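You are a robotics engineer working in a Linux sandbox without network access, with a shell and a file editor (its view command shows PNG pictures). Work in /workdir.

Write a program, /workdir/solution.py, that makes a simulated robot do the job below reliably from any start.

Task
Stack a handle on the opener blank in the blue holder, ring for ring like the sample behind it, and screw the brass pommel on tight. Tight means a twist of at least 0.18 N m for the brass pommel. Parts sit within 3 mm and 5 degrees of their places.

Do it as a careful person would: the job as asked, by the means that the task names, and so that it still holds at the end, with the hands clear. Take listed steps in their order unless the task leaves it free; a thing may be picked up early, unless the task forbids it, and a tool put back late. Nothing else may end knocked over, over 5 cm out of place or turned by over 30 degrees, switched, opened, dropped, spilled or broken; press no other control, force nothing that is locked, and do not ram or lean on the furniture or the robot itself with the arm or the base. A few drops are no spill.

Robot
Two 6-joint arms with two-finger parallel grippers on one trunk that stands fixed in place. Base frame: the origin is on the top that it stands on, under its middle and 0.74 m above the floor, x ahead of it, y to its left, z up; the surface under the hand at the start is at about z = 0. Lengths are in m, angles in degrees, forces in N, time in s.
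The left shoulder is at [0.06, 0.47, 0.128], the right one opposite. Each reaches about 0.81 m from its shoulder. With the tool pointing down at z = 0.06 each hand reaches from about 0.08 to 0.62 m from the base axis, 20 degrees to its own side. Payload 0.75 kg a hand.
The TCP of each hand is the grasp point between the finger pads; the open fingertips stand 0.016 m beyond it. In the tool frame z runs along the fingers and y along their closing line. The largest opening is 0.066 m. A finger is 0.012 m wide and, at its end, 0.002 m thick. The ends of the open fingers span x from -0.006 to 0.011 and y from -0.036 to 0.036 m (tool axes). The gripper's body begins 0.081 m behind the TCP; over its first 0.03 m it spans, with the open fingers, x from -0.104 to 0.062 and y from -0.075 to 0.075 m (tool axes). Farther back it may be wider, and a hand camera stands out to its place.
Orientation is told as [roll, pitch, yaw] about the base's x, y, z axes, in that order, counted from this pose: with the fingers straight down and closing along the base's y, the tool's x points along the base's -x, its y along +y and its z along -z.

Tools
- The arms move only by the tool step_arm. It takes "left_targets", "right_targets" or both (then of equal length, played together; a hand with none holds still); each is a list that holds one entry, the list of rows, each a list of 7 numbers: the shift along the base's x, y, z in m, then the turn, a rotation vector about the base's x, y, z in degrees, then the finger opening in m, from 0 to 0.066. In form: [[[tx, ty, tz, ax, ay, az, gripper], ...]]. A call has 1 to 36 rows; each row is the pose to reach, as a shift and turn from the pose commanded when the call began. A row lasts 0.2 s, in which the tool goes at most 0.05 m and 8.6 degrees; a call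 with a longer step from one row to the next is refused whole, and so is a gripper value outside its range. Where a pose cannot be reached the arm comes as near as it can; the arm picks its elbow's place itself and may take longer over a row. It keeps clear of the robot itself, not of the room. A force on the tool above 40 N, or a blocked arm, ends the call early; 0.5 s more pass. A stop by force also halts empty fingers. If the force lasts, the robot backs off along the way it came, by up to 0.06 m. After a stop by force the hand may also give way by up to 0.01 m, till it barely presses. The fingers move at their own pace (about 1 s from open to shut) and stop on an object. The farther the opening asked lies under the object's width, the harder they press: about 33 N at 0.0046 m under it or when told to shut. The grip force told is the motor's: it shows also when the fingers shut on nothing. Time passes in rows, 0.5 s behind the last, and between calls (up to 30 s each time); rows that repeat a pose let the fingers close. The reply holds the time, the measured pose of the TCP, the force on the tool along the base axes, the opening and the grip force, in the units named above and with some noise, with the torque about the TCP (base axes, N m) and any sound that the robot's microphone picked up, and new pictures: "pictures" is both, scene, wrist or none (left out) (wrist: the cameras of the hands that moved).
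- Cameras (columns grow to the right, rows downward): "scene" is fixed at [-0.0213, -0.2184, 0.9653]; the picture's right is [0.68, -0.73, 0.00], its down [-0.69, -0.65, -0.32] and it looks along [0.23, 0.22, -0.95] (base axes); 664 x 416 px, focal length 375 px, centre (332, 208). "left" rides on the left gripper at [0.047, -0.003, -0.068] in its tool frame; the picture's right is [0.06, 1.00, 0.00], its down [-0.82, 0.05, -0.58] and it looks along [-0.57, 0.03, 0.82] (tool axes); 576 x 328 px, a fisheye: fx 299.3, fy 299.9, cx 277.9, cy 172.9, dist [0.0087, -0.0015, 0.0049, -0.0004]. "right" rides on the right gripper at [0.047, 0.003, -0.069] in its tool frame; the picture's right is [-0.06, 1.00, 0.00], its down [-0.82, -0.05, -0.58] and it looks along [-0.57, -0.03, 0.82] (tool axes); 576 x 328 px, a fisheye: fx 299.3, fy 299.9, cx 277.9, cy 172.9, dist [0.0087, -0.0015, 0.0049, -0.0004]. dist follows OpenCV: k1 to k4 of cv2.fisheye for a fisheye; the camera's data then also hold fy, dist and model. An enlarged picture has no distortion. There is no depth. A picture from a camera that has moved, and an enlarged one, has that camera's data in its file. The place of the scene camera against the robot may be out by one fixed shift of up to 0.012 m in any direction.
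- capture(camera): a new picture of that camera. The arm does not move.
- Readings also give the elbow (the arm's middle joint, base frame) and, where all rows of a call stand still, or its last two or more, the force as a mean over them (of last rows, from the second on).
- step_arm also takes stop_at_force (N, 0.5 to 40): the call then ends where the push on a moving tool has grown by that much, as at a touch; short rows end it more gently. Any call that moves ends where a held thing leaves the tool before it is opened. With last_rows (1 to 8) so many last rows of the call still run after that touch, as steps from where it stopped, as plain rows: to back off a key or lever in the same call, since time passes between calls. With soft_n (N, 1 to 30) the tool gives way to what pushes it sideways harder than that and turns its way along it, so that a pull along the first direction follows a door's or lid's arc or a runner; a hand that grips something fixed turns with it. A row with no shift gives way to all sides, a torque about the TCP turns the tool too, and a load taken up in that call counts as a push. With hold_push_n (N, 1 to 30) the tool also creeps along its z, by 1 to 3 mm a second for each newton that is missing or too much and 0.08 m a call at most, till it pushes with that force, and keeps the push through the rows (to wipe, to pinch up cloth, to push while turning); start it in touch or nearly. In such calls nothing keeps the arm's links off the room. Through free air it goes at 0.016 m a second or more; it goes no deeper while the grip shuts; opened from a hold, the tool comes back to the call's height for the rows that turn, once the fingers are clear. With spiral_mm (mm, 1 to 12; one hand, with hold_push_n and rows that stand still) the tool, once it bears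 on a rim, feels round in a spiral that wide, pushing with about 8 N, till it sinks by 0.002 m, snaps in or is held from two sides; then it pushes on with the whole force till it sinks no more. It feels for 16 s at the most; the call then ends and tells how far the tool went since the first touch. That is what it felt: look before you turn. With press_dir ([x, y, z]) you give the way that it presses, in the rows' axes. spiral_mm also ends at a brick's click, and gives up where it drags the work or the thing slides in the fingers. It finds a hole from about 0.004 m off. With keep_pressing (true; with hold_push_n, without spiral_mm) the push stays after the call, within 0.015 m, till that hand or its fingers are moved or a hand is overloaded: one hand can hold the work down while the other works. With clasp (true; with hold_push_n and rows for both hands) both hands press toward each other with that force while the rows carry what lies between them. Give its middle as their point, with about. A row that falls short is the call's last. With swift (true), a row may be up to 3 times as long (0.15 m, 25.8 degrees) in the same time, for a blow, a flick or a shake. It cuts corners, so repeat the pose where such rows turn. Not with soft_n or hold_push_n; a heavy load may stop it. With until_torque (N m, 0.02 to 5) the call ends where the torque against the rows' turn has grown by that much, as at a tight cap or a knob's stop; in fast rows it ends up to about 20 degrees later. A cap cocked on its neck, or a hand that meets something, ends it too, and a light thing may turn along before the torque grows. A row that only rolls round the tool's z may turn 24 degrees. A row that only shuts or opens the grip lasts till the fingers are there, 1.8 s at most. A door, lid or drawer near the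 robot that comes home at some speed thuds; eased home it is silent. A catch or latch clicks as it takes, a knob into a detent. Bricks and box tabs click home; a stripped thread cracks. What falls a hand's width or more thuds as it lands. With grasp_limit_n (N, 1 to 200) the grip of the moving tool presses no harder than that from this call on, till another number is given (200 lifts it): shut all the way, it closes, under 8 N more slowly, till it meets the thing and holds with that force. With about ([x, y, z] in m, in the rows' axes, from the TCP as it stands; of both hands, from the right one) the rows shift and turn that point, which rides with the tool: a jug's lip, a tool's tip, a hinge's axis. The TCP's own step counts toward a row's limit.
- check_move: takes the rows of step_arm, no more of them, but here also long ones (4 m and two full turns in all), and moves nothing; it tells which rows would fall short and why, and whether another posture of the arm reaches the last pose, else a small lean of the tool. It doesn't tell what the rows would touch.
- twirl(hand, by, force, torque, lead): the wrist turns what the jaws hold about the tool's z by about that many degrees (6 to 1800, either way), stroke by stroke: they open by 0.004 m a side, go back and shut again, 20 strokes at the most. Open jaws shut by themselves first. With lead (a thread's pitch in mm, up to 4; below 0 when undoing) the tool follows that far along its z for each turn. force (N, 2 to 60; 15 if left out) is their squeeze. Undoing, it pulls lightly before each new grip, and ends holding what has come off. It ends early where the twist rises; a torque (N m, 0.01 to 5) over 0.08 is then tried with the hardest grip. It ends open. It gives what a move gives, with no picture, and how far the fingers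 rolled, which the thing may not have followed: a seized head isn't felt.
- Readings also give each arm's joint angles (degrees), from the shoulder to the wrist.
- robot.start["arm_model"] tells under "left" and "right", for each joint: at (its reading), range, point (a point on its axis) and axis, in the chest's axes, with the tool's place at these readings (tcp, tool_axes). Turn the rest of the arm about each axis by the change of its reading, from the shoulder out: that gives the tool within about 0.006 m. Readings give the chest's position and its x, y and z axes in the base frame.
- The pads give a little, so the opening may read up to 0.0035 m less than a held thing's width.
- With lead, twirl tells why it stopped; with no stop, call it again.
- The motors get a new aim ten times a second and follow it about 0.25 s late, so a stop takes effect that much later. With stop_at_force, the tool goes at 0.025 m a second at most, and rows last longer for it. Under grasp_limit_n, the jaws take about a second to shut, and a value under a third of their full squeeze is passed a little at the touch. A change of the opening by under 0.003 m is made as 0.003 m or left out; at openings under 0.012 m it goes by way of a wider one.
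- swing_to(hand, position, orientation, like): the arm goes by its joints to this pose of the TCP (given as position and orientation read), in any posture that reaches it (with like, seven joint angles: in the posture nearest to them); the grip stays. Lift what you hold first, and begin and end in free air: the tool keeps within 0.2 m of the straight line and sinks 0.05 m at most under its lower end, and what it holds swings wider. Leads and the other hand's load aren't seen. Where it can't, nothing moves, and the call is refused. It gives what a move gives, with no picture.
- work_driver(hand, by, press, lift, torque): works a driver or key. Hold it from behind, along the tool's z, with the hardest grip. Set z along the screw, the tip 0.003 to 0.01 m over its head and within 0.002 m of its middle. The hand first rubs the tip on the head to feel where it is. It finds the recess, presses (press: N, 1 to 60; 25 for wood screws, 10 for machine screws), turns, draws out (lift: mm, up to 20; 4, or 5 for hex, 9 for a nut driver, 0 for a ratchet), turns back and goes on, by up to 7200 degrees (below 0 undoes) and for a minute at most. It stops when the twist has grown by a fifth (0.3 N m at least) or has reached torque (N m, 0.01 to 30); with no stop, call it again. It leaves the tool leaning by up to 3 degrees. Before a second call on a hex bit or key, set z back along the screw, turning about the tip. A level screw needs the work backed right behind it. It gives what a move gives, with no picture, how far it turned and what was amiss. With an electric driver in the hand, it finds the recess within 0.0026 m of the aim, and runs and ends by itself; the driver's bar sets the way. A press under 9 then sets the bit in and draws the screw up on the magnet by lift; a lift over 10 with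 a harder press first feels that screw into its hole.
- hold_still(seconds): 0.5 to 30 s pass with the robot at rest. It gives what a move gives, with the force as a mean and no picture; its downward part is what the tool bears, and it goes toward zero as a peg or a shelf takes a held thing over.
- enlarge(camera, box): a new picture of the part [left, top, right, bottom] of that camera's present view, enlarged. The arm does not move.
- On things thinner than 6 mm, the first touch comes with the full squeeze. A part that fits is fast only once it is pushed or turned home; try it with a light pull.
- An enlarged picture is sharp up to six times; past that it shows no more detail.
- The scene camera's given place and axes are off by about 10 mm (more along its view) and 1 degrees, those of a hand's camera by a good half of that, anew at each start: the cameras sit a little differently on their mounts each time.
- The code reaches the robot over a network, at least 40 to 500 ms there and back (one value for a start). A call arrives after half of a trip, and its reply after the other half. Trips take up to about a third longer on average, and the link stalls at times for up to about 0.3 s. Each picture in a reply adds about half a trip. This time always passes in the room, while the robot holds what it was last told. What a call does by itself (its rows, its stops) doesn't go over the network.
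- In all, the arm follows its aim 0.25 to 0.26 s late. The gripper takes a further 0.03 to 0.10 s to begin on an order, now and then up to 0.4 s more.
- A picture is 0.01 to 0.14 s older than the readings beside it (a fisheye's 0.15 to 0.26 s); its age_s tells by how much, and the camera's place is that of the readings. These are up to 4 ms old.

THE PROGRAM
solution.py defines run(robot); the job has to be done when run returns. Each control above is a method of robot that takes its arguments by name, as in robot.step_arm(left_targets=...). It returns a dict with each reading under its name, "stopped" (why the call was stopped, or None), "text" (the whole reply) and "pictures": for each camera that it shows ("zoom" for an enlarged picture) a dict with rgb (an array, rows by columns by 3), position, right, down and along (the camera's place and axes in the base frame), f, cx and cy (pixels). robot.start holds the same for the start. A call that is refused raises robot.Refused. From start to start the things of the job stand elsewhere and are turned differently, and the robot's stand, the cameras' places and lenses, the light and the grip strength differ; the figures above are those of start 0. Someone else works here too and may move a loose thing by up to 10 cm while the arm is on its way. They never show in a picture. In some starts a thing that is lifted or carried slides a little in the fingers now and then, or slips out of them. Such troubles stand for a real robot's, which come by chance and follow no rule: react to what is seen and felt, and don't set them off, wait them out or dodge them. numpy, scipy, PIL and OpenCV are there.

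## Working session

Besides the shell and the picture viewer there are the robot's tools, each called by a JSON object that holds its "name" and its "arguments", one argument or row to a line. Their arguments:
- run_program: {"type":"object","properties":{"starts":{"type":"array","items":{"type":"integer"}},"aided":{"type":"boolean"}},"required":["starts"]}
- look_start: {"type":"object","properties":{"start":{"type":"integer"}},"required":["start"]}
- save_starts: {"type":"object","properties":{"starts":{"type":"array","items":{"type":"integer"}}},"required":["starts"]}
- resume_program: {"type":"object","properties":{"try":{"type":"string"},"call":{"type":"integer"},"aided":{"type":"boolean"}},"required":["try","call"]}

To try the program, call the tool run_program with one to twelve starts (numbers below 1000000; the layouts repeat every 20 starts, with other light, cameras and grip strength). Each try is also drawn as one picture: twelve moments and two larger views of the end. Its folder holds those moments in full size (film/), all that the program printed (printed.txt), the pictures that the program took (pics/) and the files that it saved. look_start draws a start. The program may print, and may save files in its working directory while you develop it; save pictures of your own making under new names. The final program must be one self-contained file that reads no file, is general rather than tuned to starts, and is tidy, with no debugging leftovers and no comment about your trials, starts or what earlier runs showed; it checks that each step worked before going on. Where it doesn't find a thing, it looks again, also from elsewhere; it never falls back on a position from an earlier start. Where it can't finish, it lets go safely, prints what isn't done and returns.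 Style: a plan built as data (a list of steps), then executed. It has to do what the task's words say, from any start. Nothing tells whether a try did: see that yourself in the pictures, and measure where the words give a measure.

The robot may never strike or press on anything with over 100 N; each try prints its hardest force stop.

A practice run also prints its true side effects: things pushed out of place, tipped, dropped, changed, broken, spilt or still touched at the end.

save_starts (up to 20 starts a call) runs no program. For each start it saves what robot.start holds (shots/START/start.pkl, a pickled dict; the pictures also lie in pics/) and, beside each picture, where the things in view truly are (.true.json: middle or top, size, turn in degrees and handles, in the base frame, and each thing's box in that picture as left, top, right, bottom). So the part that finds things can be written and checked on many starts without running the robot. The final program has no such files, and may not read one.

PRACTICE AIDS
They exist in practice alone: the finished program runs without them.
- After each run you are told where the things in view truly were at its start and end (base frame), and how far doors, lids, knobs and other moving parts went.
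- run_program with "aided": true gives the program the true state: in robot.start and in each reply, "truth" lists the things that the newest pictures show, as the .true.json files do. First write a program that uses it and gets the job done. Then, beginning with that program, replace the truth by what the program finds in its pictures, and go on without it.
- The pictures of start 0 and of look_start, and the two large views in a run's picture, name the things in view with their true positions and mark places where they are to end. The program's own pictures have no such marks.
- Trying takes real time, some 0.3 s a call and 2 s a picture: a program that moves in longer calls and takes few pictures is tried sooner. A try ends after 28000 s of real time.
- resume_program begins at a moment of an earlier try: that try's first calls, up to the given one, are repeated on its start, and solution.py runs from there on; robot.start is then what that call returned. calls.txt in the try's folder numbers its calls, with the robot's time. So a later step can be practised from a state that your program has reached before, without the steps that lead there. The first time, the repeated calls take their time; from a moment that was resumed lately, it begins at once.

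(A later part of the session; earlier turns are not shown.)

```bash
cd /workdir; ls; wc -l src/*.py dev/*.py; cat dev/build.sh; cat src/p0_head.py src/p1_geometry.py src/p2_view.py
```

```text
__pycache__
dev
pics
runs
shots
solution.py
src
start0
tmp
    13 src/p0_head.py
   123 src/p1_geometry.py
   150 src/p2_view.py
    59 src/p3_kin.py
   131 src/p4_things.py
    53 src/p5_find.py
   222 src/p6_arm.py
   182 src/p7_bench.py
   221 src/p8_survey.py
   247 src/p9_hands.py
    26 dev/base0.py
    21 dev/c1.py
    42 dev/cal1.py
    37 dev/cal2.py
    67 dev/core1.py
    45 dev/core2.py
    66 dev/dv.py
     7 dev/f1.py
    11 dev/f2.py
    10 dev/fr1.py
     9 dev/fr2.py
    15 dev/g3.py
    31 dev/g4.py
    24 dev/g5.py
    22 dev/g6.py
    12 dev/geo1.py
    33 dev/geo2.py
    15 dev/k1.py
    30 dev/k2.py
    31 dev/kin.py
     6 dev/lg.py
    13 dev/mont.py
    18 dev/rec.py
    13 dev/t1.py
    77 dev/vis1.py
    34 dev/vis2.py
  2116 total
#!/bin/bash
# build.sh [extra files...] -> solution.py
cd /workdir; cat src/p*.py "$@" > solution.py; python3 -m py_compile solution.py && wc -l solution.py
"""Stack the opener's handle like the sample and screw the pommel on.

Lengths are in metres and, unless a name says degrees, angles in radians.
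A pose is a pair of a position and a rotation matrix, in the base frame.
"""
from dataclasses import dataclass, field, replace
from itertools import product

import cv2
import numpy as np
from scipy.optimize import least_squares
from scipy.spatial.transform import Rotation


# ---------------------------------------------------------------- geometry

UP = np.array([0.0, 0.0, 1.0])
TOOL_DOWN = np.diag([-1.0, 1.0, -1.0])
ORIGIN = (np.zeros(3), np.eye(3))


def norm(v):
    return float(np.linalg.norm(v))


def unit(v):
    return v / (np.linalg.norm(v, axis=-1, keepdims=True) + 1e-12)


def turn(vector):
    return Rotation.from_rotvec(vector).as_matrix()


def turn_of(matrix):
    return Rotation.from_matrix(matrix).as_rotvec()


def attitude(yaw_deg, tilt_deg):
    """The tool pointing down, its fingers tilted toward the given heading."""
    angles = [0, -tilt_deg, yaw_deg]
    return Rotation.from_euler("xyz", angles, degrees=True).as_matrix() @ TOOL_DOWN


def heading(v):
    return float(np.degrees(np.arctan2(v[1], v[0])))


def degrees_between(a, b):
    return float(np.degrees(np.arccos(np.clip(unit(a) @ unit(b), -1, 1))))


def swing(a, b):
    """The smallest rotation that takes direction a to direction b."""
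    axis = np.cross(a, b)
    if norm(axis) < 1e-9:
        axis = np.cross(a, [0.6, 0.8, 0.0])
    return turn(unit(axis) * np.radians(degrees_between(a, b)))


def compose(a, b):
    return a[0] + a[1] @ b[0], a[1] @ b[1]


def invert(a):
    return -a[1].T @ a[0], a[1].T


def place(pose, points):
    return pose[0] + np.asarray(points) @ pose[1].T


def shifted(pose, shift):
    return pose[0] + shift, pose[1]


def nudged(pose, twist):
    return pose[0] + twist[:3], turn(twist[3:]) @ pose[1]


def difference(a, b):
    """The shift and turn that take pose b to pose a."""
    return np.r_[a[0] - b[0], turn_of(a[1] @ b[1].T)]


def standing(x, y, yaw=0.0, z=0.0):
    return np.array([x, y, z], float), turn(UP * yaw)


# An outline is a pair of arrays: points on a body's visible edges, and the
# edges' directions there. The eye is given in the body's own frame.

def join(outlines):
    return tuple(np.vstack(part) for part in zip(*outlines))


def segment(a, b, step):
    a, b = np.array(a, float), np.array(b, float)
    count = max(1, round(norm(b - a) / step))
    along = (np.arange(count)[:, None] + 0.5) / count
    return a + (b - a) * along, np.tile(unit(b - a), (count, 1))


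def box_outline(low, high, eye, step):
    corners = np.array([low, high], float)
    facing = np.array([eye < corners[0], eye > corners[1]])
    lines = []
    for axis, s, t in product(range(3), (0, 1), (0, 1)):
        i, j = (axis + 1) % 3, (axis + 2) % 3
        if facing[s, i] or facing[t, j]:
            ends = corners.copy()
            ends[:, i], ends[:, j] = corners[s, i], corners[t, j]
            lines.append(segment(*ends, step))
    return join(lines)


def turned_outline(profile, eye, step, creases=(), count=64):
    """Outline of a turned body; its profile lists (radius, height) upward."""
    profile = np.array(profile, float)
    angle = np.arange(count) * 2 * np.pi / count
    out = np.c_[np.cos(angle), np.sin(angle), np.zeros(count)]
    run = np.diff(profile, axis=0)
    normal = unit(np.c_[run[:, 1], -run[:, 0]])
    level = normal[:, 0] * profile[:-1, 0] + normal[:, 1] * (profile[:-1, 1] - eye[2])
    facing = normal[:, :1] * (out @ eye) > level[:, None]
    lines = []
    for k in range(1, len(profile) - 1):
        seen = facing[k - 1] | facing[k] if k in creases else facing[k - 1] != facing[k]
        lines.append((profile[k, 0] * out[seen] + profile[k, 1] * UP, np.cross(UP, out[seen])))
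    for k, spread in enumerate(normal[:, 0] * norm(eye[:2])):
        if abs(level[k]) < spread and norm(run[k]) > 0.7 * step:
            for side in (-1, 1):
                at = np.arctan2(eye[1], eye[0]) + side * np.arccos(level[k] / spread)
                ends = [(r * np.cos(at), r * np.sin(at), z) for r, z in profile[k:k + 2]]
                lines.append(segment(*ends, step))
    return join(lines)


# ---------------------------------------------------------------- pictures

@dataclass
class Fit:
    """A body's pose in a picture, and how well its edges bear that out."""
    pose: tuple
    information: np.ndarray
    support: float
    seen: float


class View:
    """A picture together with the lens and the place of its camera."""

    def __init__(self, picture, pose=None):
        self.image = picture["rgb"].astype(np.float32)
        self.size = np.array(self.image.shape[1::-1])
        self.focal = np.array([picture["f"], picture.get("fy", picture["f"])], float)
        self.centre = np.array([picture["cx"], picture["cy"]], float)
        self.fisheye = picture["dist"] if picture.get("model") == "fisheye" else None
        axes = np.array([picture["right"], picture["down"], picture["along"]]).T
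        told = np.array(picture["position"], float), Rotation.from_matrix(axes).as_matrix()
        self.pose = pose or told
        self.covered = np.zeros(self.image.shape[:2], np.uint8)
        self._grain = {}

    def pixels(self, points):
        """Pixels of points that are given in the camera's frame."""
        if self.fisheye is None:
            flat = points[..., :2] / np.maximum(points[..., 2:], 1e-4)
        else:
            off_axis = np.hypot(points[..., 0], points[..., 1]) + 1e-12
            angle = np.arctan2(off_axis, points[..., 2])
            bent = angle * np.polyval([*self.fisheye[::-1], 1], np.minimum(angle, 1.5) ** 2)
            flat = points[..., :2] * (bent / off_axis)[..., None]
        return flat * self.focal + self.centre

    def project(self, points):
        return self.pixels((np.asarray(points) - self.pose[0]) @ self.pose[1])

    def scale(self, point):
        """Pixels per metre at a point."""
        return self.focal[0] / norm(point - self.pose[0])

    def sample(self, pixels, image=None, blend=cv2.INTER_LINEAR):
        image = self.image if image is None else image
        grid = np.clip(pixels, -9, 9999).astype(np.float32).reshape(-1, pixels.shape[-2], 2)
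        values = cv2.remap(image, grid, None, blend, borderMode=cv2.BORDER_REPLICATE)
        return values.reshape(*pixels.shape[:-1], -1)

    def shows(self, pixels):
        inside = ((pixels > 3) & (pixels < self.size - 4)).all(-1)
        return inside & (self.sample(pixels, self.covered, cv2.INTER_NEAREST)[..., 0] == 0)

    def cover(self, points, margin):
        """Mark what the hull of these points hides."""
        hull = cv2.convexHull(np.clip(self.project(points), -9999, 9999).astype(np.int32))
        cv2.fillConvexPoly(self.covered, hull, 1)
        cv2.polylines(self.covered, [hull], True, 1, max(1, int(2 * margin)))

    def trace(self, outline, pose):
        """An outline's offsets from the body's origin, pixels and normals."""
        points, tangents = outline(place(invert(pose), self.pose[0]))
        offsets, tangents = points @ pose[1].T, tangents @ pose[1].T
        pixels = self.project(pose[0] + offsets)
        along = unit(self.project(pose[0] + offsets + 1e-4 * tangents) - pixels)
        return offsets, pixels, np.c_[-along[:, 1], along[:, 0]]

    def edges(self, pixels, normals, reach):
        """Distance along each normal to the likeliest edge, and its strength."""
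        stride = max(0.5, reach / 12)
        steps = np.arange(-reach - 3 * stride, reach + 3.1 * stride, stride)
        across = pixels[:, None] + steps[None, :, None] * normals[:, None]
        along = np.c_[normals[:, 1], -normals[:, 0]][:, None]
        strip = sum(self.sample(across + k * along, blend=cv2.INTER_CUBIC) for k in (-1, 0, 1)) / 3
        slope = np.linalg.norm(strip[:, 4:] - strip[:, :-4], axis=2) / 2
        steps, inner = steps[3:-3], slope[:, 1:-1]
        peak = (inner >= slope[:, :-2]) & (inner > slope[:, 2:])
        best = (np.sqrt(inner) * peak * np.exp(-0.8 * (steps / reach) ** 2)).argmax(1)
        row = np.arange(len(best))
        before, at, after = (slope[row, best + k] for k in range(3))
        between = 0.5 * (before - after) / np.minimum(before - 2 * at + after, -1e-6)
        found = peak[row, best] & (at > 1.5) & self.shows(pixels)
        return (np.where(found, steps[best] + stride * between, 0),
                np.where(found, np.minimum(at / 12, 1), 0))

    def fit(self, outline, pose, spread, reaches=(8, 6, 4, 3, 2, 2), prior=None):
        """Pull an outline onto the picture's edges; spread bounds shift and turn."""
        prior = prior or pose
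        stiffness = np.diag(1 / np.square(spread))
        for reach in reaches:
            offsets, pixels, normals = self.trace(outline, pose)
            distance, strength = self.edges(pixels, normals, reach)
            moved = self.project(pose[0] + offsets + 1e-5 * np.eye(3)[:, None]) - pixels
            slope = (moved * normals).sum(2).T / 1e-5
            slope = np.c_[slope, np.cross(offsets, slope)]
            twist, pull = np.zeros(6), stiffness @ difference(prior, pose)
            for _ in range(4):
                left = distance - slope @ twist
                weight = strength / (1 + (3 * left / reach) ** 2) ** 2 * min(1, 4 / reach) ** 2
                information = slope.T @ (slope * weight[:, None])
                twist = np.linalg.solve(information + stiffness, slope.T @ (weight * distance) + pull)
            pose = nudged(pose, twist)
        seen = self.shows(pixels)
        borne = np.sqrt(strength) * np.exp(-0.5 * (distance - slope @ twist) ** 2)
        return Fit(pose, information, borne.sum() / max(seen.sum(), 1), seen.mean())

    def grain(self, shrink):
        """The direction of the edge at each pixel, as a doubled angle."""
        if shrink not in self._grain:
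            small = cv2.resize(self.image, None, fx=1 / shrink, fy=1 / shrink, interpolation=cv2.INTER_AREA)
            self._grain[shrink] = edge_grain(small, 1.0) * (self.covered[::shrink, ::shrink, None] == 0)[
                :small.shape[0], :small.shape[1]]
        return self._grain[shrink]

    def align(self, outline, pose, within):
        """Slide an outline across the picture to where it meets most edges."""
        shrink = 2 if self.scale(pose[0]) < 6000 else 4
        _, pixels, normals = self.trace(outline, pose)
        span = int(within * self.scale(pose[0]) / shrink) + 2
        grain = self.grain(shrink)
        cells = np.round((pixels + 0.5) / shrink - 0.5).astype(int)
        keep = ((cells >= -span) & (cells < np.array(grain.shape[1::-1]) + span)).all(1)
        if keep.sum() < 8:
            return pose, 0.0
        cells, normals = cells[keep], normals[keep]
        low, high = cells.min(0), cells.max(0) + 1
        stamp = np.zeros((*(high - low)[::-1], 2), np.float32)
        np.add.at(stamp, tuple((cells - low).T[::-1]), doubled(normals))
        grain = cv2.copyMakeBorder(grain, *[2 * span] * 4, cv2.BORDER_CONSTANT)
        grain = grain[low[1] + span:high[1] + 3 * span, low[0] + span:high[0] + 3 * span]
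        score = cv2.matchTemplate(grain, stamp, cv2.TM_CCORR)
        shift = (np.array(np.unravel_index(score.argmax(), score.shape)[::-1]) - span) * shrink
        sight = unit(pose[0] - self.pose[0])
        sideways = np.linalg.svd(sight[None])[2][1:]
        slope = (self.project(pose[0] + 1e-3 * sideways) - self.project(pose[0])).T / 1e-3
        return shifted(pose, np.linalg.solve(slope, shift) @ sideways), score.max() / len(keep)


def doubled(normals):
    return np.stack([normals[..., 0] ** 2 - normals[..., 1] ** 2, 2 * normals[..., 0] * normals[..., 1]], -1)


def edge_grain(image, blur):
    smooth = cv2.GaussianBlur(image, (0, 0), blur)
    slopes = np.stack([cv2.Sobel(smooth, -1, 1, 0), cv2.Sobel(smooth, -1, 0, 1)], -1) / 8
    grain = doubled(slopes).sum(2)
    return grain / (np.linalg.norm(grain, axis=2, keepdims=True) + 30)
```

```bash
cd /workdir; cat src/p3_kin.py src/p4_things.py src/p5_find.py
```

```text
# ---------------------------------------------------------------- the arm's linkage

JOINTS = [0, 1, 3, 4, 5, 6]
FLANGE = turn([0, -np.pi / 2, 0]) @ TOOL_DOWN


@dataclass(frozen=True)
class Linkage:
    """Closed-form kinematics of one arm. Each method takes one case or rows of them."""
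    shoulder: np.ndarray
    upper: float
    fore: float
    hand: float
    bend: float
    offsets: np.ndarray

    @classmethod
    def from_model(cls, model, chest):
        points = np.array(model["point"])[JOINTS]
        upper = points[2] - points[1]
        lean = np.arctan2(upper @ np.cross(model["axis"][1], UP), upper[2])
        return cls(points[1] + chest, norm(upper), norm(points[4] - points[2]),
                   norm(model["tcp"] - points[4]), lean - np.radians(model["at"][1]), np.zeros(6))

    def frames(self, q):
        """The elbow, the wrist and the tool's attitude."""
        q = q + self.offsets
        lean, pitch = q[..., 1:2] + self.bend, q[..., 1:2] + q[..., 2:3] - np.pi / 2
        out = np.stack([np.cos(q[..., 0]), np.sin(q[..., 0]), 0 * q[..., 0]], -1)
        elbow = self.shoulder + self.upper * (np.sin(lean) * out + np.cos(lean) * UP)
        wrist = elbow + self.fore * (np.cos(pitch) * out - np.sin(pitch) * UP)
        forearm = Rotation.from_euler("ZY", np.concatenate([q[..., :1], pitch], -1))
        return elbow, wrist, (forearm * Rotation.from_euler("XYX", q[..., 3:])).as_matrix() @ FLANGE

    def forward(self, q):
        _, wrist, axes = self.frames(q)
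        return wrist + self.hand * axes[..., 2], axes

    def inverse(self, pose):
        """Joint angles for a pose; out of reach, the elbow is straight."""
        position, axes = pose
        wrist = position - self.hand * axes[..., 2] - self.shoulder
        out, up = np.hypot(wrist[..., 0], wrist[..., 1]), wrist[..., 2]
        span = np.hypot(out, up)
        spread = (self.upper ** 2 + span ** 2 - self.fore ** 2) / (2 * self.upper * span)
        lean = np.arctan2(out, up) - np.arccos(np.clip(spread, -1, 1))
        pitch = np.arctan2(self.upper * np.cos(lean) - up, out - self.upper * np.sin(lean))
        base, lift = np.arctan2(wrist[..., 1], wrist[..., 0]), lean - self.bend
        forearm = Rotation.from_euler("ZY", np.stack([base, pitch], -1))
        hand = (forearm.inv() * Rotation.from_matrix(axes @ FLANGE.T)).as_euler("XYX")
        return np.concatenate([np.stack([base, lift, pitch + np.pi / 2 - lift], -1), hand], -1) - self.offsets

    def jacobian(self, q, point):
        """How a point of the tool shifts and turns with each joint."""
        positions, axes = self.forward(q + 1e-6 * np.eye(7, 6, -1))
        positions = positions + axes @ point
        return np.c_[positions[1:] - positions[0], turn_of(axes[1:] @ axes[0].T)].T / 1e-6


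# ---------------------------------------------------------------- what the things look like

RADIUS = 0.013
POMMEL, SLEEVE = "brass pommel", "maple sleeve"
HEIGHT = {
    "brass ferrule": 0.011, "black spacer": 0.005, "white spacer": 0.005, "red spacer": 0.005,
    "blue spacer": 0.005, "green spacer": 0.005, "yellow spacer": 0.005, "copper ring": 0.005,
    "leather washer": 0.009, SLEEVE: 0.020, POMMEL: 0.018,
}
RINGS = [kind for kind in HEIGHT if kind != POMMEL]

BOARD_HALF, BOARD_TOP, PEDESTAL_TOP = 0.087, 0.009, 0.017
PEGS = np.array([(x, y, PEDESTAL_TOP) for x, y in product((-0.058, 0, 0.058), repeat=2)])
SHOULDER_TOP, ROD_TOP = 0.076, 0.1915

# A tone is log(red / green), log(blue / green) and log brightness against the table's.
# The fourth number is how far that brightness varies.
TONES = {
    "table": (-0.16, -0.19, 0.0, 0.35), "wood": (0.18, -0.25, 0.48, 0.25),
    "holder": (-0.38, 0.26, 0.0, 0.4), "pole": (-0.06, 0.11, -0.2, 0.5),
    "dark": (0.05, -0.08, -1.2, 0.4), "pale": (0.03, -0.08, 0.45, 0.4),
    "brass ferrule": (0.28, -0.9, 0.28, 0.2), POMMEL: (0.28, -0.9, 0.25, 0.25),
    "black spacer": (0.08, -0.08, -0.55, 0.25), "white spacer": (0.01, -0.02, 0.8, 0.2),
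    "red spacer": (1.2, -0.4, 0.08, 0.25), "blue spacer": (-0.65, 0.47, 0.2, 0.25),
    "green spacer": (-0.62, -0.58, 0.1, 0.25), "yellow spacer": (0.2, -0.55, 0.58, 0.2),
    "copper ring": (0.47, -0.5, 0.33, 0.2), "leather washer": (0.47, -0.45, -0.18, 0.17),
    SLEEVE: (0.17, -0.3, 0.55, 0.25),
}


def tone_of(rgb, level):
    rgb = np.asarray(rgb, np.float32) + 8
    logs = np.log(rgb)
    return np.stack([logs[..., 0] - logs[..., 1], logs[..., 2] - logs[..., 1], np.log(rgb.mean(-1)) - level], -1)


def misfit(tones, expected):
    """How unlike the expected tone these are: hue counts most, saturation and brightness less."""
    chroma = np.array(expected[:2])
    vivid, hue = norm(chroma), unit(chroma)
    return (((tones[..., :2] @ hue - vivid) / (0.06 + 0.3 * vivid)) ** 2
            + ((tones[..., :2] @ [-hue[1], hue[0]]) / (0.05 + 0.1 * vivid)) ** 2
            + ((tones[..., 2] - expected[2]) / expected[3]) ** 2)


def table_level(view):
    """Log brightness of the table top in a wide picture."""
    tones = tone_of(view.image[::3, ::3], 0)
    green = (tones[..., 0] < -0.06) & (tones[..., 1] < -0.06)
    return float(np.median(tones[green if green.any() else ~green][:, 2]))


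def part_outline(kind):
    half, rim = HEIGHT[kind] / 2, RADIUS - 0.00004
    if kind == POMMEL:
        dome = [(0.0128 * np.cos(a), half - 0.008 + 0.008 * np.sin(a)) for a in np.radians(range(0, 91, 15))]
        profile, creases = [(0, -half), (0.0128, -half), *dome], ()
    else:
        upper = [(rim, half - 0.0005), (rim - 0.0005, half), (0.0043, half), (0.0033, half - 0.001)]
        profile = [(0.0033, 0), *[(r, -z) for r, z in upper[::-1]], *upper, (0.0033, 0)]
        creases = (2, 3, 4, 5, 6, 7)

    def outline(eye):
        points, tangents = turned_outline(profile, eye, 0.001, creases)
        keep = (np.hypot(*points.T[:2]) > 0.006) | (points[:, 2] * np.sign(eye[2]) > 0)
        return points[keep], tangents[keep]
    return outline


def tip_outline(bare):
    """The rod's threaded end, of which this length stands out of the stack."""
    profile = [(0, -0.03), (0.00285, -0.03), (0.00285, -0.0106), (0.003, -0.0104), (0.003, -0.0015), (0.002, 0), (0, 0)]

    def outline(eye):
        points, tangents = turned_outline(profile, eye, 0.0005, creases=(2, 5), count=40)
        keep = points[:, 2] > -min(0.022, bare - 0.001)
        return points[keep], tangents[keep]
    return outline


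def board_outline(eye):
    return box_outline((-BOARD_HALF, -BOARD_HALF, 0), (BOARD_HALF, BOARD_HALF, BOARD_TOP), eye, 0.003)


def holder_outline(eye):
    return join([box_outline((-0.03, -0.05, 0), (0.03, 0.05, 0.008), eye, 0.002),
                 box_outline((-0.015, -0.031, 0.008), (0.015, 0.031, 0.03), eye, 0.002)])


def sample_outline(eye):
    label = [(-0.0356, -0.05, 0.003), (-0.0356, 0.05, 0.003), (-0.0284, 0.05, 0.03), (-0.0284, -0.05, 0.03)]
    return join([*(segment(label[k - 1], label[k], 0.003) for k in range(4)),
                 box_outline((0.0305, -0.04, 0.008), (0.0335, 0.04, 0.223), eye, 0.004),
                 turned_outline([(0, SHOULDER_TOP), (RADIUS, SHOULDER_TOP), (RADIUS, 0.19)], eye, 0.002)])


def lattice(xs, ys, zs):
    return np.array(list(product(xs, ys, zs)), float)


def rim(half_x, half_y, z):
    steps = (-0.8, -0.4, 0, 0.4, 0.8)
    return np.vstack([lattice((-half_x, half_x), np.multiply(steps, half_y), [z]),
                      lattice(np.multiply(steps, half_x), (-half_y, half_y), [z])])


@dataclass(frozen=True)
class Fixture:
    """A large thing: its edges, and groups of points with the surfaces that may show there."""
    name: str
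    outline: object
    symmetry_deg: int
    pattern: tuple
    least_score: float


BOARD = Fixture("board", board_outline, 90, (
    (rim(0.08, 0.08, BOARD_TOP), ("wood",)),
    (lattice((-0.029, 0.029), (-0.029, 0.029), [BOARD_TOP]), ("wood",)),
    (rim(0.098, 0.098, BOARD_TOP), ("table", "holder", "pale"))), 0.35)
HOLDER = Fixture("holder", holder_outline, 180, (
    (rim(0.024, 0.044, 0.008), ("holder",)),
    (rim(0.039, 0.059, 0.008), ("table", "wood", "pale"))), 0.45)
SAMPLE = Fixture("sample", sample_outline, 360, (
    (lattice([-0.032], (-0.044, -0.038, 0.038, 0.044), [0.016]), ("pale",)),
    (lattice((-0.005, 0.008), (-0.042, -0.036, 0.036, 0.042), [0.008]), ("dark",)),
    (lattice([0.03], (-0.032, -0.024, 0.024, 0.032), (0.1, 0.15, 0.21)), ("pale",)),
    (lattice([0.03], (-0.05, 0.05), (0.1, 0.15, 0.21)), ("table", "wood", "dark")),
    (lattice((-0.005, 0.005), (-0.005, 0.005), [0.19]), (POMMEL, "wood"))), 0.3)


# ---------------------------------------------------------------- finding things in a picture

WORK_AREA = np.array([(-0.25, -0.6), (0.75, 0.6)])
SURFACES = ("table", "wood", "holder", "pole", "dark", "pale", POMMEL)


class Grid:
    """A grid on the table onto which pictures are laid out flat."""

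    def __init__(self, area, cell):
        self.low, self.cell = area[0], cell
        self.xs, self.ys = (np.arange(low, high, cell) for low, high in area.T)

    def pixels(self, view, z):
        x, y = np.meshgrid(self.xs, self.ys, indexing="ij")
        return view.project(np.stack([x, y, np.full_like(x, z)], -1))

    def point(self, index, z):
        return np.r_[self.low + self.cell * np.array(index), z]


def likeliest(tones, names):
    """Which of the named tones each pixel has; a vivid tone, being wide, needs more proof."""
    return np.argmin([misfit(tones, TONES[name]) + 4 * norm(TONES[name][:2]) for name in names], axis=0)


def find_fixture(view, level, fixture, count=1):
    """Poses of up to count such fixtures that the picture shows, best first."""
    grid, border = Grid(WORK_AREA, 0.004), 36
    surfaces = likeliest(tone_of(view.image, level), SURFACES)
    layers = {}
    for points, names in fixture.pattern:
        wanted = np.isin(surfaces, [SURFACES.index(name) for name in names]).astype(np.float32)
        for z in np.unique(points[:, 2]):
            pixels = grid.pixels(view, z)
            layer = view.sample(pixels, wanted)[..., 0] * view.shows(pixels)
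            layers[names, z] = np.pad(cv2.GaussianBlur(layer, (0, 0), 0.8), border)
    yaws = np.radians(np.arange(0, fixture.symmetry_deg, 6 if fixture.symmetry_deg < 360 else 10))
    rows, columns = len(grid.xs), len(grid.ys)
    scores = np.ones((len(yaws), rows, columns), np.float32)
    for score, yaw in zip(scores, yaws):
        for points, names in fixture.pattern:
            cells = np.round(points @ turn(UP * yaw).T / grid.cell).astype(int) + border
            score *= sum(layers[names, z][i:i + rows, j:j + columns]
                         for (i, j, _), z in zip(cells, points[:, 2])) / len(points)
    found = []
    while len(found) < count and scores.max() > fixture.least_score:
        k, i, j = np.unravel_index(scores.argmax(), scores.shape)
        found.append(standing(*grid.point((i, j), 0)[:2], yaws[k]))
        scores[:, max(0, i - 30):i + 30, max(0, j - 30):j + 30] = 0
    return found
```

```bash
cd /workdir; cat src/p6_arm.py src/p7_bench.py
```

```text
# ---------------------------------------------------------------- the arm

class Setback(Exception):
    """A step went wrong in a way that another attempt may mend."""


WIDE_OPEN = 0.066
FINGERTIP = 0.0158
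COMFORT = np.radians([(-165, 165), (-95, 64), (27, 168), (-150, 150), (10, 121), (-165, 165)])


def finger_section(back):
    """A finger's extent this far behind its tip: least x, most x and thickness."""
    return -0.0016 - 0.113 * back, 0.0092 + 0.197 * back, 0.002 + 0.42 * back


def finger_points(gap, side):
    points = []
    for back in (0, 0.006, 0.014, 0.024, 0.036, 0.05, 0.066):
        low, high, thick = finger_section(back)
        points.append(lattice(np.linspace(low, high, 3), side * (gap / 2 + np.array([0, thick])), [FINGERTIP - back]))
    return np.vstack(points)


def finger_outline(gap):
    lines = []
    for side in (-1, 1):
        near, far = (np.array([x, side * gap / 2, FINGERTIP]) for x in finger_section(0)[1::-1])
        lines += [segment(near, near + [0.0059, side * 0.0133, -0.03], 0.0015), segment(near, far, 0.001),
                  segment(far, far + [-0.0034, 0, -0.03], 0.0015)]
    return lambda eye: join(lines)


# Balls (x, y, z, radius) in the tool's frame round the rail, the cameras and the wrist.
GRIPPER_BALLS = np.array(
    [(x, y, -0.1, 0.024) for x in (-0.012, 0.012) for y in np.linspace(-0.056, 0.056, 5)]
    + [(0.048, 0, -0.078, 0.018), (0.045, 0, -0.1, 0.02), (-0.05, 0, -0.108, 0.03), (-0.08, 0, -0.108, 0.03),
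       (-0.095, 0, -0.135, 0.032), (-0.05, 0, -0.15, 0.032)]
    + [(0, 0, z, 0.043) for z in (-0.14, -0.17, -0.2)])


class Arm:
    """One arm with its camera. It learns how far it truly stands from its readings."""

    # Joint offsets, shoulder shift, link lengths, and the camera's shift and turn.
    ERROR_SPREAD = np.r_[np.radians([1.5] * 6), [0.003] * 3, [0.002] * 2, [0.0005] * 3, np.radians([0.3] * 3)]

    def __init__(self, robot, side):
        self.robot, self.side = robot, side
        model = robot.start["arm_model"][side]
        self.told = self.linkage = Linkage.from_model(model, np.array(robot.start["chest position"]))
        axes, points = np.array(model["axis"])[JOINTS], np.array(model["point"])[JOINTS]
        self.senses = np.sign([axes[0, 2], 1, 1, axes[3] @ (points[4] - points[2]), 1, axes[5] @ model["tool_axes"][2]])
        self.lead = np.zeros(6)
        self.opening = WIDE_OPEN
        self.load = None
        self.read(robot.start)
        self.lens = View(robot.start["pictures"][side])
        self.level = table_level(self.lens)
        self.mount = self.seat = compose(invert(self.told.forward(self.q)), self.lens.pose)
        self.home = self.told.inverse((self.told.shoulder + [0.22, 0, 0.18], TOOL_DOWN))

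    def read(self, reply):
        q = np.radians(reply[f"{self.side}_joint angles"])[JOINTS] * self.senses
        rest = reply[f"{self.side}_position"] - self.told.forward(q)[0]
        self.q = q + np.linalg.pinv(self.told.jacobian(q, ORIGIN[0])[:3]) @ rest
        self.gap = reply[f"{self.side}_finger_gap"]

    def with_errors(self, errors):
        told = self.told
        return (replace(told, offsets=errors[:6], shoulder=told.shoulder + errors[6:9],
                        upper=told.upper + errors[9], fore=told.fore + errors[10]),
                nudged(self.seat, errors[11:]))

    def seat_camera(self, view):
        """Find the camera's true place on the gripper from the open fingers in its picture."""
        view.pose, fingers = self.mount, finger_outline(self.gap)
        starts = [view.align(fingers, shifted(ORIGIN, depth * self.mount[1][:, 2]), 0.018)[0]
                  for depth in np.arange(-0.016, 0.017, 0.004)]
        best = max((view.fit(fingers, pose, [0.01] * 3 + [0.005] * 3) for pose in starts), key=lambda fit: fit.support)
        if best.support < 0.5:
            return False
        self.mount = self.seat = compose(invert(best.pose), self.mount)
        return True

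    @property
    def tool(self):
        return self.linkage.forward(self.q)

    @property
    def camera(self):
        return compose(self.tool, self.mount)

    def bearing(self, point):
        return heading(point - self.linkage.shoulder)

    @staticmethod
    def can_take(q):
        return ((q > COMFORT[:, 0]) & (q < COMFORT[:, 1])).all(-1)

    def body(self, q, gap, load=None):
        """Balls that make up the arm at these joint angles: their centres and radii."""
        fingers = np.vstack([finger_points(gap, side) for side in (-1, 1)])
        balls = np.vstack([np.c_[fingers, np.zeros(len(fingers))], GRIPPER_BALLS,
                           *([] if load is None else [np.r_[load.pose[0], 0.016]])])
        elbow, wrist, axes = self.linkage.frames(np.atleast_2d(q))
        hand = wrist[:, None] + (balls[:, :3] + self.linkage.hand * UP) @ axes.transpose(0, 2, 1)
        links = elbow[:, None] + np.linspace(0, 0.8, 5)[:, None] * (wrist - elbow)[:, None]
        return np.concatenate([hand, links], 1), np.r_[balls[:, 3], [0.05] * 5]

    def look(self, point, half_width):
        """An enlarged picture round a point, this many camera pixels to each side."""
        self.lens.pose = self.camera
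        centre = np.clip(self.lens.project(point), half_width, self.lens.size - half_width)
        box = [int(edge) for edge in (*(centre - half_width), *(centre + half_width))]
        return self.view(self.robot.enlarge(camera=self.side, box=box)["pictures"]["zoom"])

    def view(self, picture):
        view = View(picture, self.camera)
        for side in (-1, 1):
            view.cover(place(self.tool, finger_points(self.gap, side)[:36]), 0)
        return view

    def slack(self, q):
        """How far each joint's friction lets it trail its aim."""
        reach = norm((self.told.frames(q)[1] - self.told.shoulder)[:2])
        return np.radians([0.19, 0.5 + 1.25 * reach, 0.48, 0.14, 0.21, 0.14])

    def play(self, path, hold=0, free=True):
        """Go through these joint angles, a row each, aiming past them by the friction's slack.

        In free air the joints end up trailing their aim by just that slack; in touch, by more.
        """
        path = [*path, *[path[-1]] * hold]
        while path:
            aim = self.told.forward(self.q + self.lead)
            q, lead, rows = self.q, self.lead, [np.zeros(6)]
            while path and len(rows) < 33:
                slack, target = self.slack(path[0]), path.pop(0)
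                q, lead = target, np.clip(lead + (target - q) * slack / np.radians(0.05), -slack, slack)
                row = difference(self.told.forward(q + lead), aim)
                step = row - rows[-1]
                pieces = int(max(norm(step[:3]) / 0.048, norm(step[3:]) / np.radians(8.3))) + 1
                rows += list(np.linspace(rows[-1], row, pieces + 1)[1:])
            targets = [[*map(float, row[:3]), *map(float, np.degrees(row[3:])), self.opening] for row in rows[1:]]
            before = self.q
            self.take(self.robot.step_arm(**{f"{self.side}_targets": [targets]}))
            sliding = (np.abs(self.q - before) > np.radians(0.12)) & (np.abs(lead) > 0.99 * slack)
            self.lead = q + lead - self.q
            if free:
                self.lead = np.where(sliding, lead, self.lead.clip(-slack, slack))

    def take(self, reply):
        self.read(reply)
        if reply["stopped"]:
            self.lead = np.zeros(6)
            raise Setback(reply["stopped"])

    def straight(self, start, goal, step):
        """Joint angles along a straight way between two poses, without the first."""
        way = difference(goal, start)
        count = int(max(norm(way[:3]) / step, norm(way[3:]) / 0.1)) + 1
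        return np.array([self.linkage.inverse(nudged(start, way * k / count)) for k in range(1, count + 1)])

    def slide(self, *goals, step=0.012, hold=0, free=False):
        ways = [self.straight(start, goal, step) for start, goal in zip([self.tool, *goals], goals)]
        self.play(np.vstack(ways), hold, free)

    def steer(self, goal, point):
        """A short step that puts a point of the tool right; it spares the stiff shoulder a small turn."""
        change = self.linkage.inverse(goal) - self.q
        if abs(change[1]) < np.radians(0.8 if change[1] * self.lead[1] <= 0 else 0.15):
            weight = np.array([1, 1, 0.5, 0.04, 0.04, 0.04])
            slope = self.linkage.jacobian(self.q, point) * weight[:, None] * [1, 0, 1, 1, 1, 1]
            wanted = np.r_[place(goal, point) - place(self.tool, point), turn_of(goal[1] @ self.tool[1].T)]
            change = np.linalg.lstsq(slope, wanted * weight, rcond=None)[0]
        self.play([self.q + change])

    def miss(self, goal, point):
        return place(self.tool, point) - place(goal, point)

    def settle(self, goal, point, sideways, upward):
        """Steer until a point of the tool is this near its goal; tell whether it is."""
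        last = 0.01
        for attempt in range(6):
            miss, lenience = self.miss(goal, point), 1 + 0.15 * attempt
            if norm(miss[:2]) < sideways * lenience and abs(miss[2]) < upward * lenience:
                return True
            if attempt == 5 or miss[2] > max(0.0025, 0.8 * last):
                return False
            last = abs(miss[2])
            self.steer(goal, point)

    def jaws(self, opening):
        self.opening = opening
        self.play([self.q], free=False)

    def rows_along(self, corners):
        """Joint angles a row apart along a way with corners, easing off at both ends."""
        dense = np.vstack([np.linspace(a, b, 30, endpoint=False) for a, b in zip(corners, corners[1:])] + [corners[-1]])
        positions, axes = self.linkage.forward(dense)
        turns = np.linalg.norm(turn_of(axes[1:] @ axes[:-1].transpose(0, 2, 1)), axis=1)
        shifts = np.linalg.norm(np.diff(positions, axis=0), axis=1)
        effort = np.max([shifts / 0.04, turns / 0.125, np.abs(np.diff(dense, axis=0)).max(1) / 0.15], axis=0)
        clock = np.r_[0, np.cumsum(effort + 1e-9)]
        paces = np.r_[0.5, np.ones(max(0, int(np.ceil(clock[-1] - 1.3)))), 0.55, 0.25]
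        times = np.cumsum(paces) / paces.sum() * clock[-1]
        return np.stack([np.interp(times, clock, joint) for joint in dense.T], 1)

    def lifted(self, q, height):
        """The nearest joint angles with the tool at least this high."""
        position, axes = self.linkage.forward(q)
        if position[2] >= height:
            return q
        inward = unit((self.linkage.shoulder - position) * [1, 1, 0])
        for back in np.arange(0, 0.15, 0.015):
            raised = self.linkage.inverse((np.r_[position[:2], height] + back * inward, axes))
            if raised[2] > COMFORT[2, 0]:
                break
        return raised if self.can_take(raised) else q


# ---------------------------------------------------------------- what stands on the table

@dataclass(eq=False)
class Part:
    """A ring or the pommel: its middle and axis, and how badly each kind would explain it."""
    kind: str
    pose: tuple
    doubt: dict = field(default_factory=dict)

    @property
    def axis(self):
        return self.pose[1][:, 2]

    @property
    def top(self):
        upright = abs(self.axis[2])
        return self.pose[0][2] + HEIGHT[self.kind] / 2 * upright + RADIUS * np.sqrt(max(0, 1 - upright ** 2))


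def block(pose, half_x, half_y, top, rounding=0.0, forward=0.0):
    """An obstacle that stands on the table: a box with rounded corners."""
    x, y, _ = place(pose, [forward, 0, 0])
    return x, y, np.radians(heading(pose[1][:, 0])), half_x - rounding, half_y - rounding, rounding, top


def post(point, radius, top):
    return block(standing(*point[:2]), radius, radius, top, radius)


def corners(pose, half_x, half_y, top, forward=0.0):
    return place(pose, lattice((forward - half_x, forward + half_x), (-half_y, half_y), (0, top)))


class Bench:
    """All that is known of the things on the table."""

    def __init__(self, shoulders):
        self.shoulders = shoulders
        self.boards, self.parts, self.stacked = [], [], []
        self.holder = self.sample = self.tip = None

    @property
    def stack_top(self):
        return SHOULDER_TOP + sum(HEIGHT[kind] for kind in self.stacked)

    def supports(self, point, within):
        """Heights at which a part near this point may rest."""
        heights = set()
        for board in self.boards:
            local = place(invert(board), point)
            inside = BOARD_HALF - np.abs(local[:2]).max()
            if np.linalg.norm((PEGS - local)[:, :2], axis=1).min() < within:
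                heights.add(PEDESTAL_TOP)
            if inside > -within:
                heights.add(BOARD_TOP)
            if inside > within:
                return sorted(heights)
        return sorted(heights | {0.0})

    def obstacles(self, without=None):
        solids = [block(ORIGIN, 5, 5, 0), post(ORIGIN[0], 0.05, 0.11), block(ORIGIN, 0.1, 0.028, 1, 0.028, -0.07)]
        for shoulder in self.shoulders:
            foot = standing(*shoulder[:2])
            solids += [block(foot, 0.16, 0.105, 0.03, 0.06, -0.055), post(shoulder, 0.075, 0.16)]
        for board in self.boards:
            solids.append(block(board, BOARD_HALF, BOARD_HALF, BOARD_TOP))
            solids += [post(peg, 0.007, 0.021) for peg in place(board, PEGS)
                       if without is None or norm((peg - without.pose[0])[:2]) > 0.004]
        if self.holder is not None:
            solids += [block(self.holder, 0.03, 0.05, 0.01), block(self.holder, 0.015, 0.031, 0.03),
                       block(self.holder, 0.006, 0.022, 0.066), post(self.tip, RADIUS + 0.001, self.stack_top),
                       post(self.tip, 0.004, ROD_TOP)]
        if self.sample is not None:
            solids += [block(self.sample, 0.037, 0.05, 0.032), post(self.sample[0], 0.022, 0.203),
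                       block(self.sample, 0.004, 0.04, 0.225, forward=0.032), block(self.sample, 1, 2, 2, forward=1.11)]
        for part in self.parts:
            if part is not without:
                solids.append(post(part.pose[0], RADIUS if abs(part.axis[2]) > 0.98 else 0.016, part.top))
        return np.array(solids)

    def cover(self, view):
        """Mark what the tall things hide in a picture."""
        view.cover(corners(ORIGIN, 0.05, 0.05, 0.06), 2)
        if self.holder is not None:
            view.cover(corners(self.holder, 0.03, 0.05, 0.02), 2)
            view.cover(corners(self.holder, 0.016, 0.018, self.stack_top + 0.003), 2)
        if self.sample is not None:
            view.cover(corners(self.sample, 0.036, 0.05, 0.03), 2)
            view.cover(corners(self.sample, 0.024, 0.04, 0.225, 0.01), 2)


def clearance(body, obstacles):
    """The least distance between each set of balls and the obstacles."""
    centres, radii = body
    least = np.full(len(centres), 0.1)
    low, high = centres.min((0, 1)), centres.max((0, 1))
    for x, y, yaw, half_x, half_y, rounding, top in obstacles:
        span = np.hypot(half_x, half_y) + rounding + 0.08
        if top < low[2] - 0.08 or (np.array([x, y]) < low[:2] - span).any() or (np.array([x, y]) > high[:2] + span).any():
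            continue
        dx, dy = centres[..., 0] - x, centres[..., 1] - y
        along = np.abs(dx * np.cos(yaw) + dy * np.sin(yaw)) - half_x
        across = np.abs(dy * np.cos(yaw) - dx * np.sin(yaw)) - half_y
        distance = beyond(beyond(along, across) - rounding, centres[..., 2] - top) - radii
        least = np.minimum(least, distance.min(1))
    return least


def beyond(a, b):
    """Signed distance from a corner, given the signed distances from its two faces."""
    return np.hypot(np.maximum(a, 0), np.maximum(b, 0)) + np.minimum(np.maximum(a, b), 0)


def spot_parts(view, level, area, z):
    """Places at height z where the picture shows something round or of a part's colour."""
    grid = Grid(area, 0.001)
    pixels = grid.pixels(view, z)
    blur = max(0.3, 0.0004 * view.scale(np.r_[area.mean(0), z]))
    flat = view.sample(pixels, cv2.GaussianBlur(view.image, (0, 0), blur))
    shown = view.shows(pixels)
    offsets = np.stack(np.meshgrid(*[np.arange(-22, 23)] * 2, indexing="ij"), -1).astype(np.float32)
    distance = np.linalg.norm(offsets, axis=2)

    def mean_over(image, stamp, weight=1):
        return cv2.filter2D(image.astype(np.float32), -1, stamp * weight / stamp.sum(), borderType=cv2.BORDER_CONSTANT)

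    grain, circle = edge_grain(flat, 0.9) * shown[..., None], np.exp(-0.5 * (distance - 12.7) ** 2)
    outward = doubled(unit(offsets[..., ::-1]))
    roundness = sum(mean_over(grain[..., k], circle, outward[..., k]) for k in (0, 1))
    face, around = (np.float32((distance > low) & (distance < high)) for low, high in ((4.5, 10.5), (16, 22)))
    tones = tone_of(flat, level)
    table, wood = (misfit(tones, TONES[name]) for name in ("table", "wood"))
    colour = np.zeros_like(roundness)
    for kind in HEIGHT:
        ground = np.minimum(9, table if kind == SLEEVE else np.minimum(table, wood + 1))
        member = shown * (0.5 + 0.5 * np.tanh((ground - misfit(tones, TONES[kind])) / 2))
        colour = np.maximum(colour, mean_over(member, face) * (1 - 0.55 * mean_over(member + ~shown, around)))
    score, spots = colour + roundness, []
    while score.max() > 0.85:
        i, j = np.unravel_index(score.argmax(), score.shape)
        spots.append(grid.point((i, j), z))
        cv2.circle(score, (int(j), int(i)), 21, 0, -1)
    return spots


def face_doubt(view, level, top, axes=np.eye(3)):
    """How unlike each kind's colour the face round this point is."""
    angle = np.arange(24) * np.pi / 12
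    ring = np.vstack([r * np.c_[np.cos(angle), np.sin(angle), 0 * angle] for r in (0.0065, 0.0085, 0.0105)])
    tones = tone_of(view.sample(view.project(place((top, axes), ring))), level)
    return {kind: float(np.median(misfit(tones, TONES[kind]))) for kind in HEIGHT}


def on_sight(view, point, z):
    """The point at height z that lies in line with this one in the picture."""
    sight = point - view.pose[0]
    return view.pose[0] + sight * (z - view.pose[0][2]) / sight[2]


def identify(view, level, spot, bench):
    """Fit each likely kind of part, standing on what is there, to a spot; return the best and its fit."""
    doubt = face_doubt(view, level, spot)
    fits = {}
    for kind in sorted(doubt, key=doubt.get)[:4]:
        if doubt[kind] > min(doubt.values()) + 8:
            break
        outline, height = part_outline(kind), HEIGHT[kind]
        starts = []
        for support in (0.0, BOARD_TOP, PEDESTAL_TOP):
            middle = on_sight(view, spot, support + height - (0.007 if kind == POMMEL else 0)) * [1, 1, 0]
            if support in bench.supports(middle, 0.008):
                starts.append(view.align(outline, (middle + (support + height / 2) * UP, np.eye(3)), 0.005))
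        if starts:
            pose = max(starts, key=lambda start: start[1])[0]
            fits[kind] = view.fit(outline, pose, [0.01, 0.01, 0.003, 0.02, 0.02, 0.001], (6, 4, 3, 2, 2))
    if not fits:
        return None, None
    doubt = {kind: doubt[kind] + 30 * (1 - (fits[kind].support if kind in fits else 0)) for kind in doubt}
    kind = min(fits, key=doubt.get)
    return Part(kind, fits[kind].pose, {other: doubt[other] - doubt[kind] for other in doubt}), fits[kind]
```

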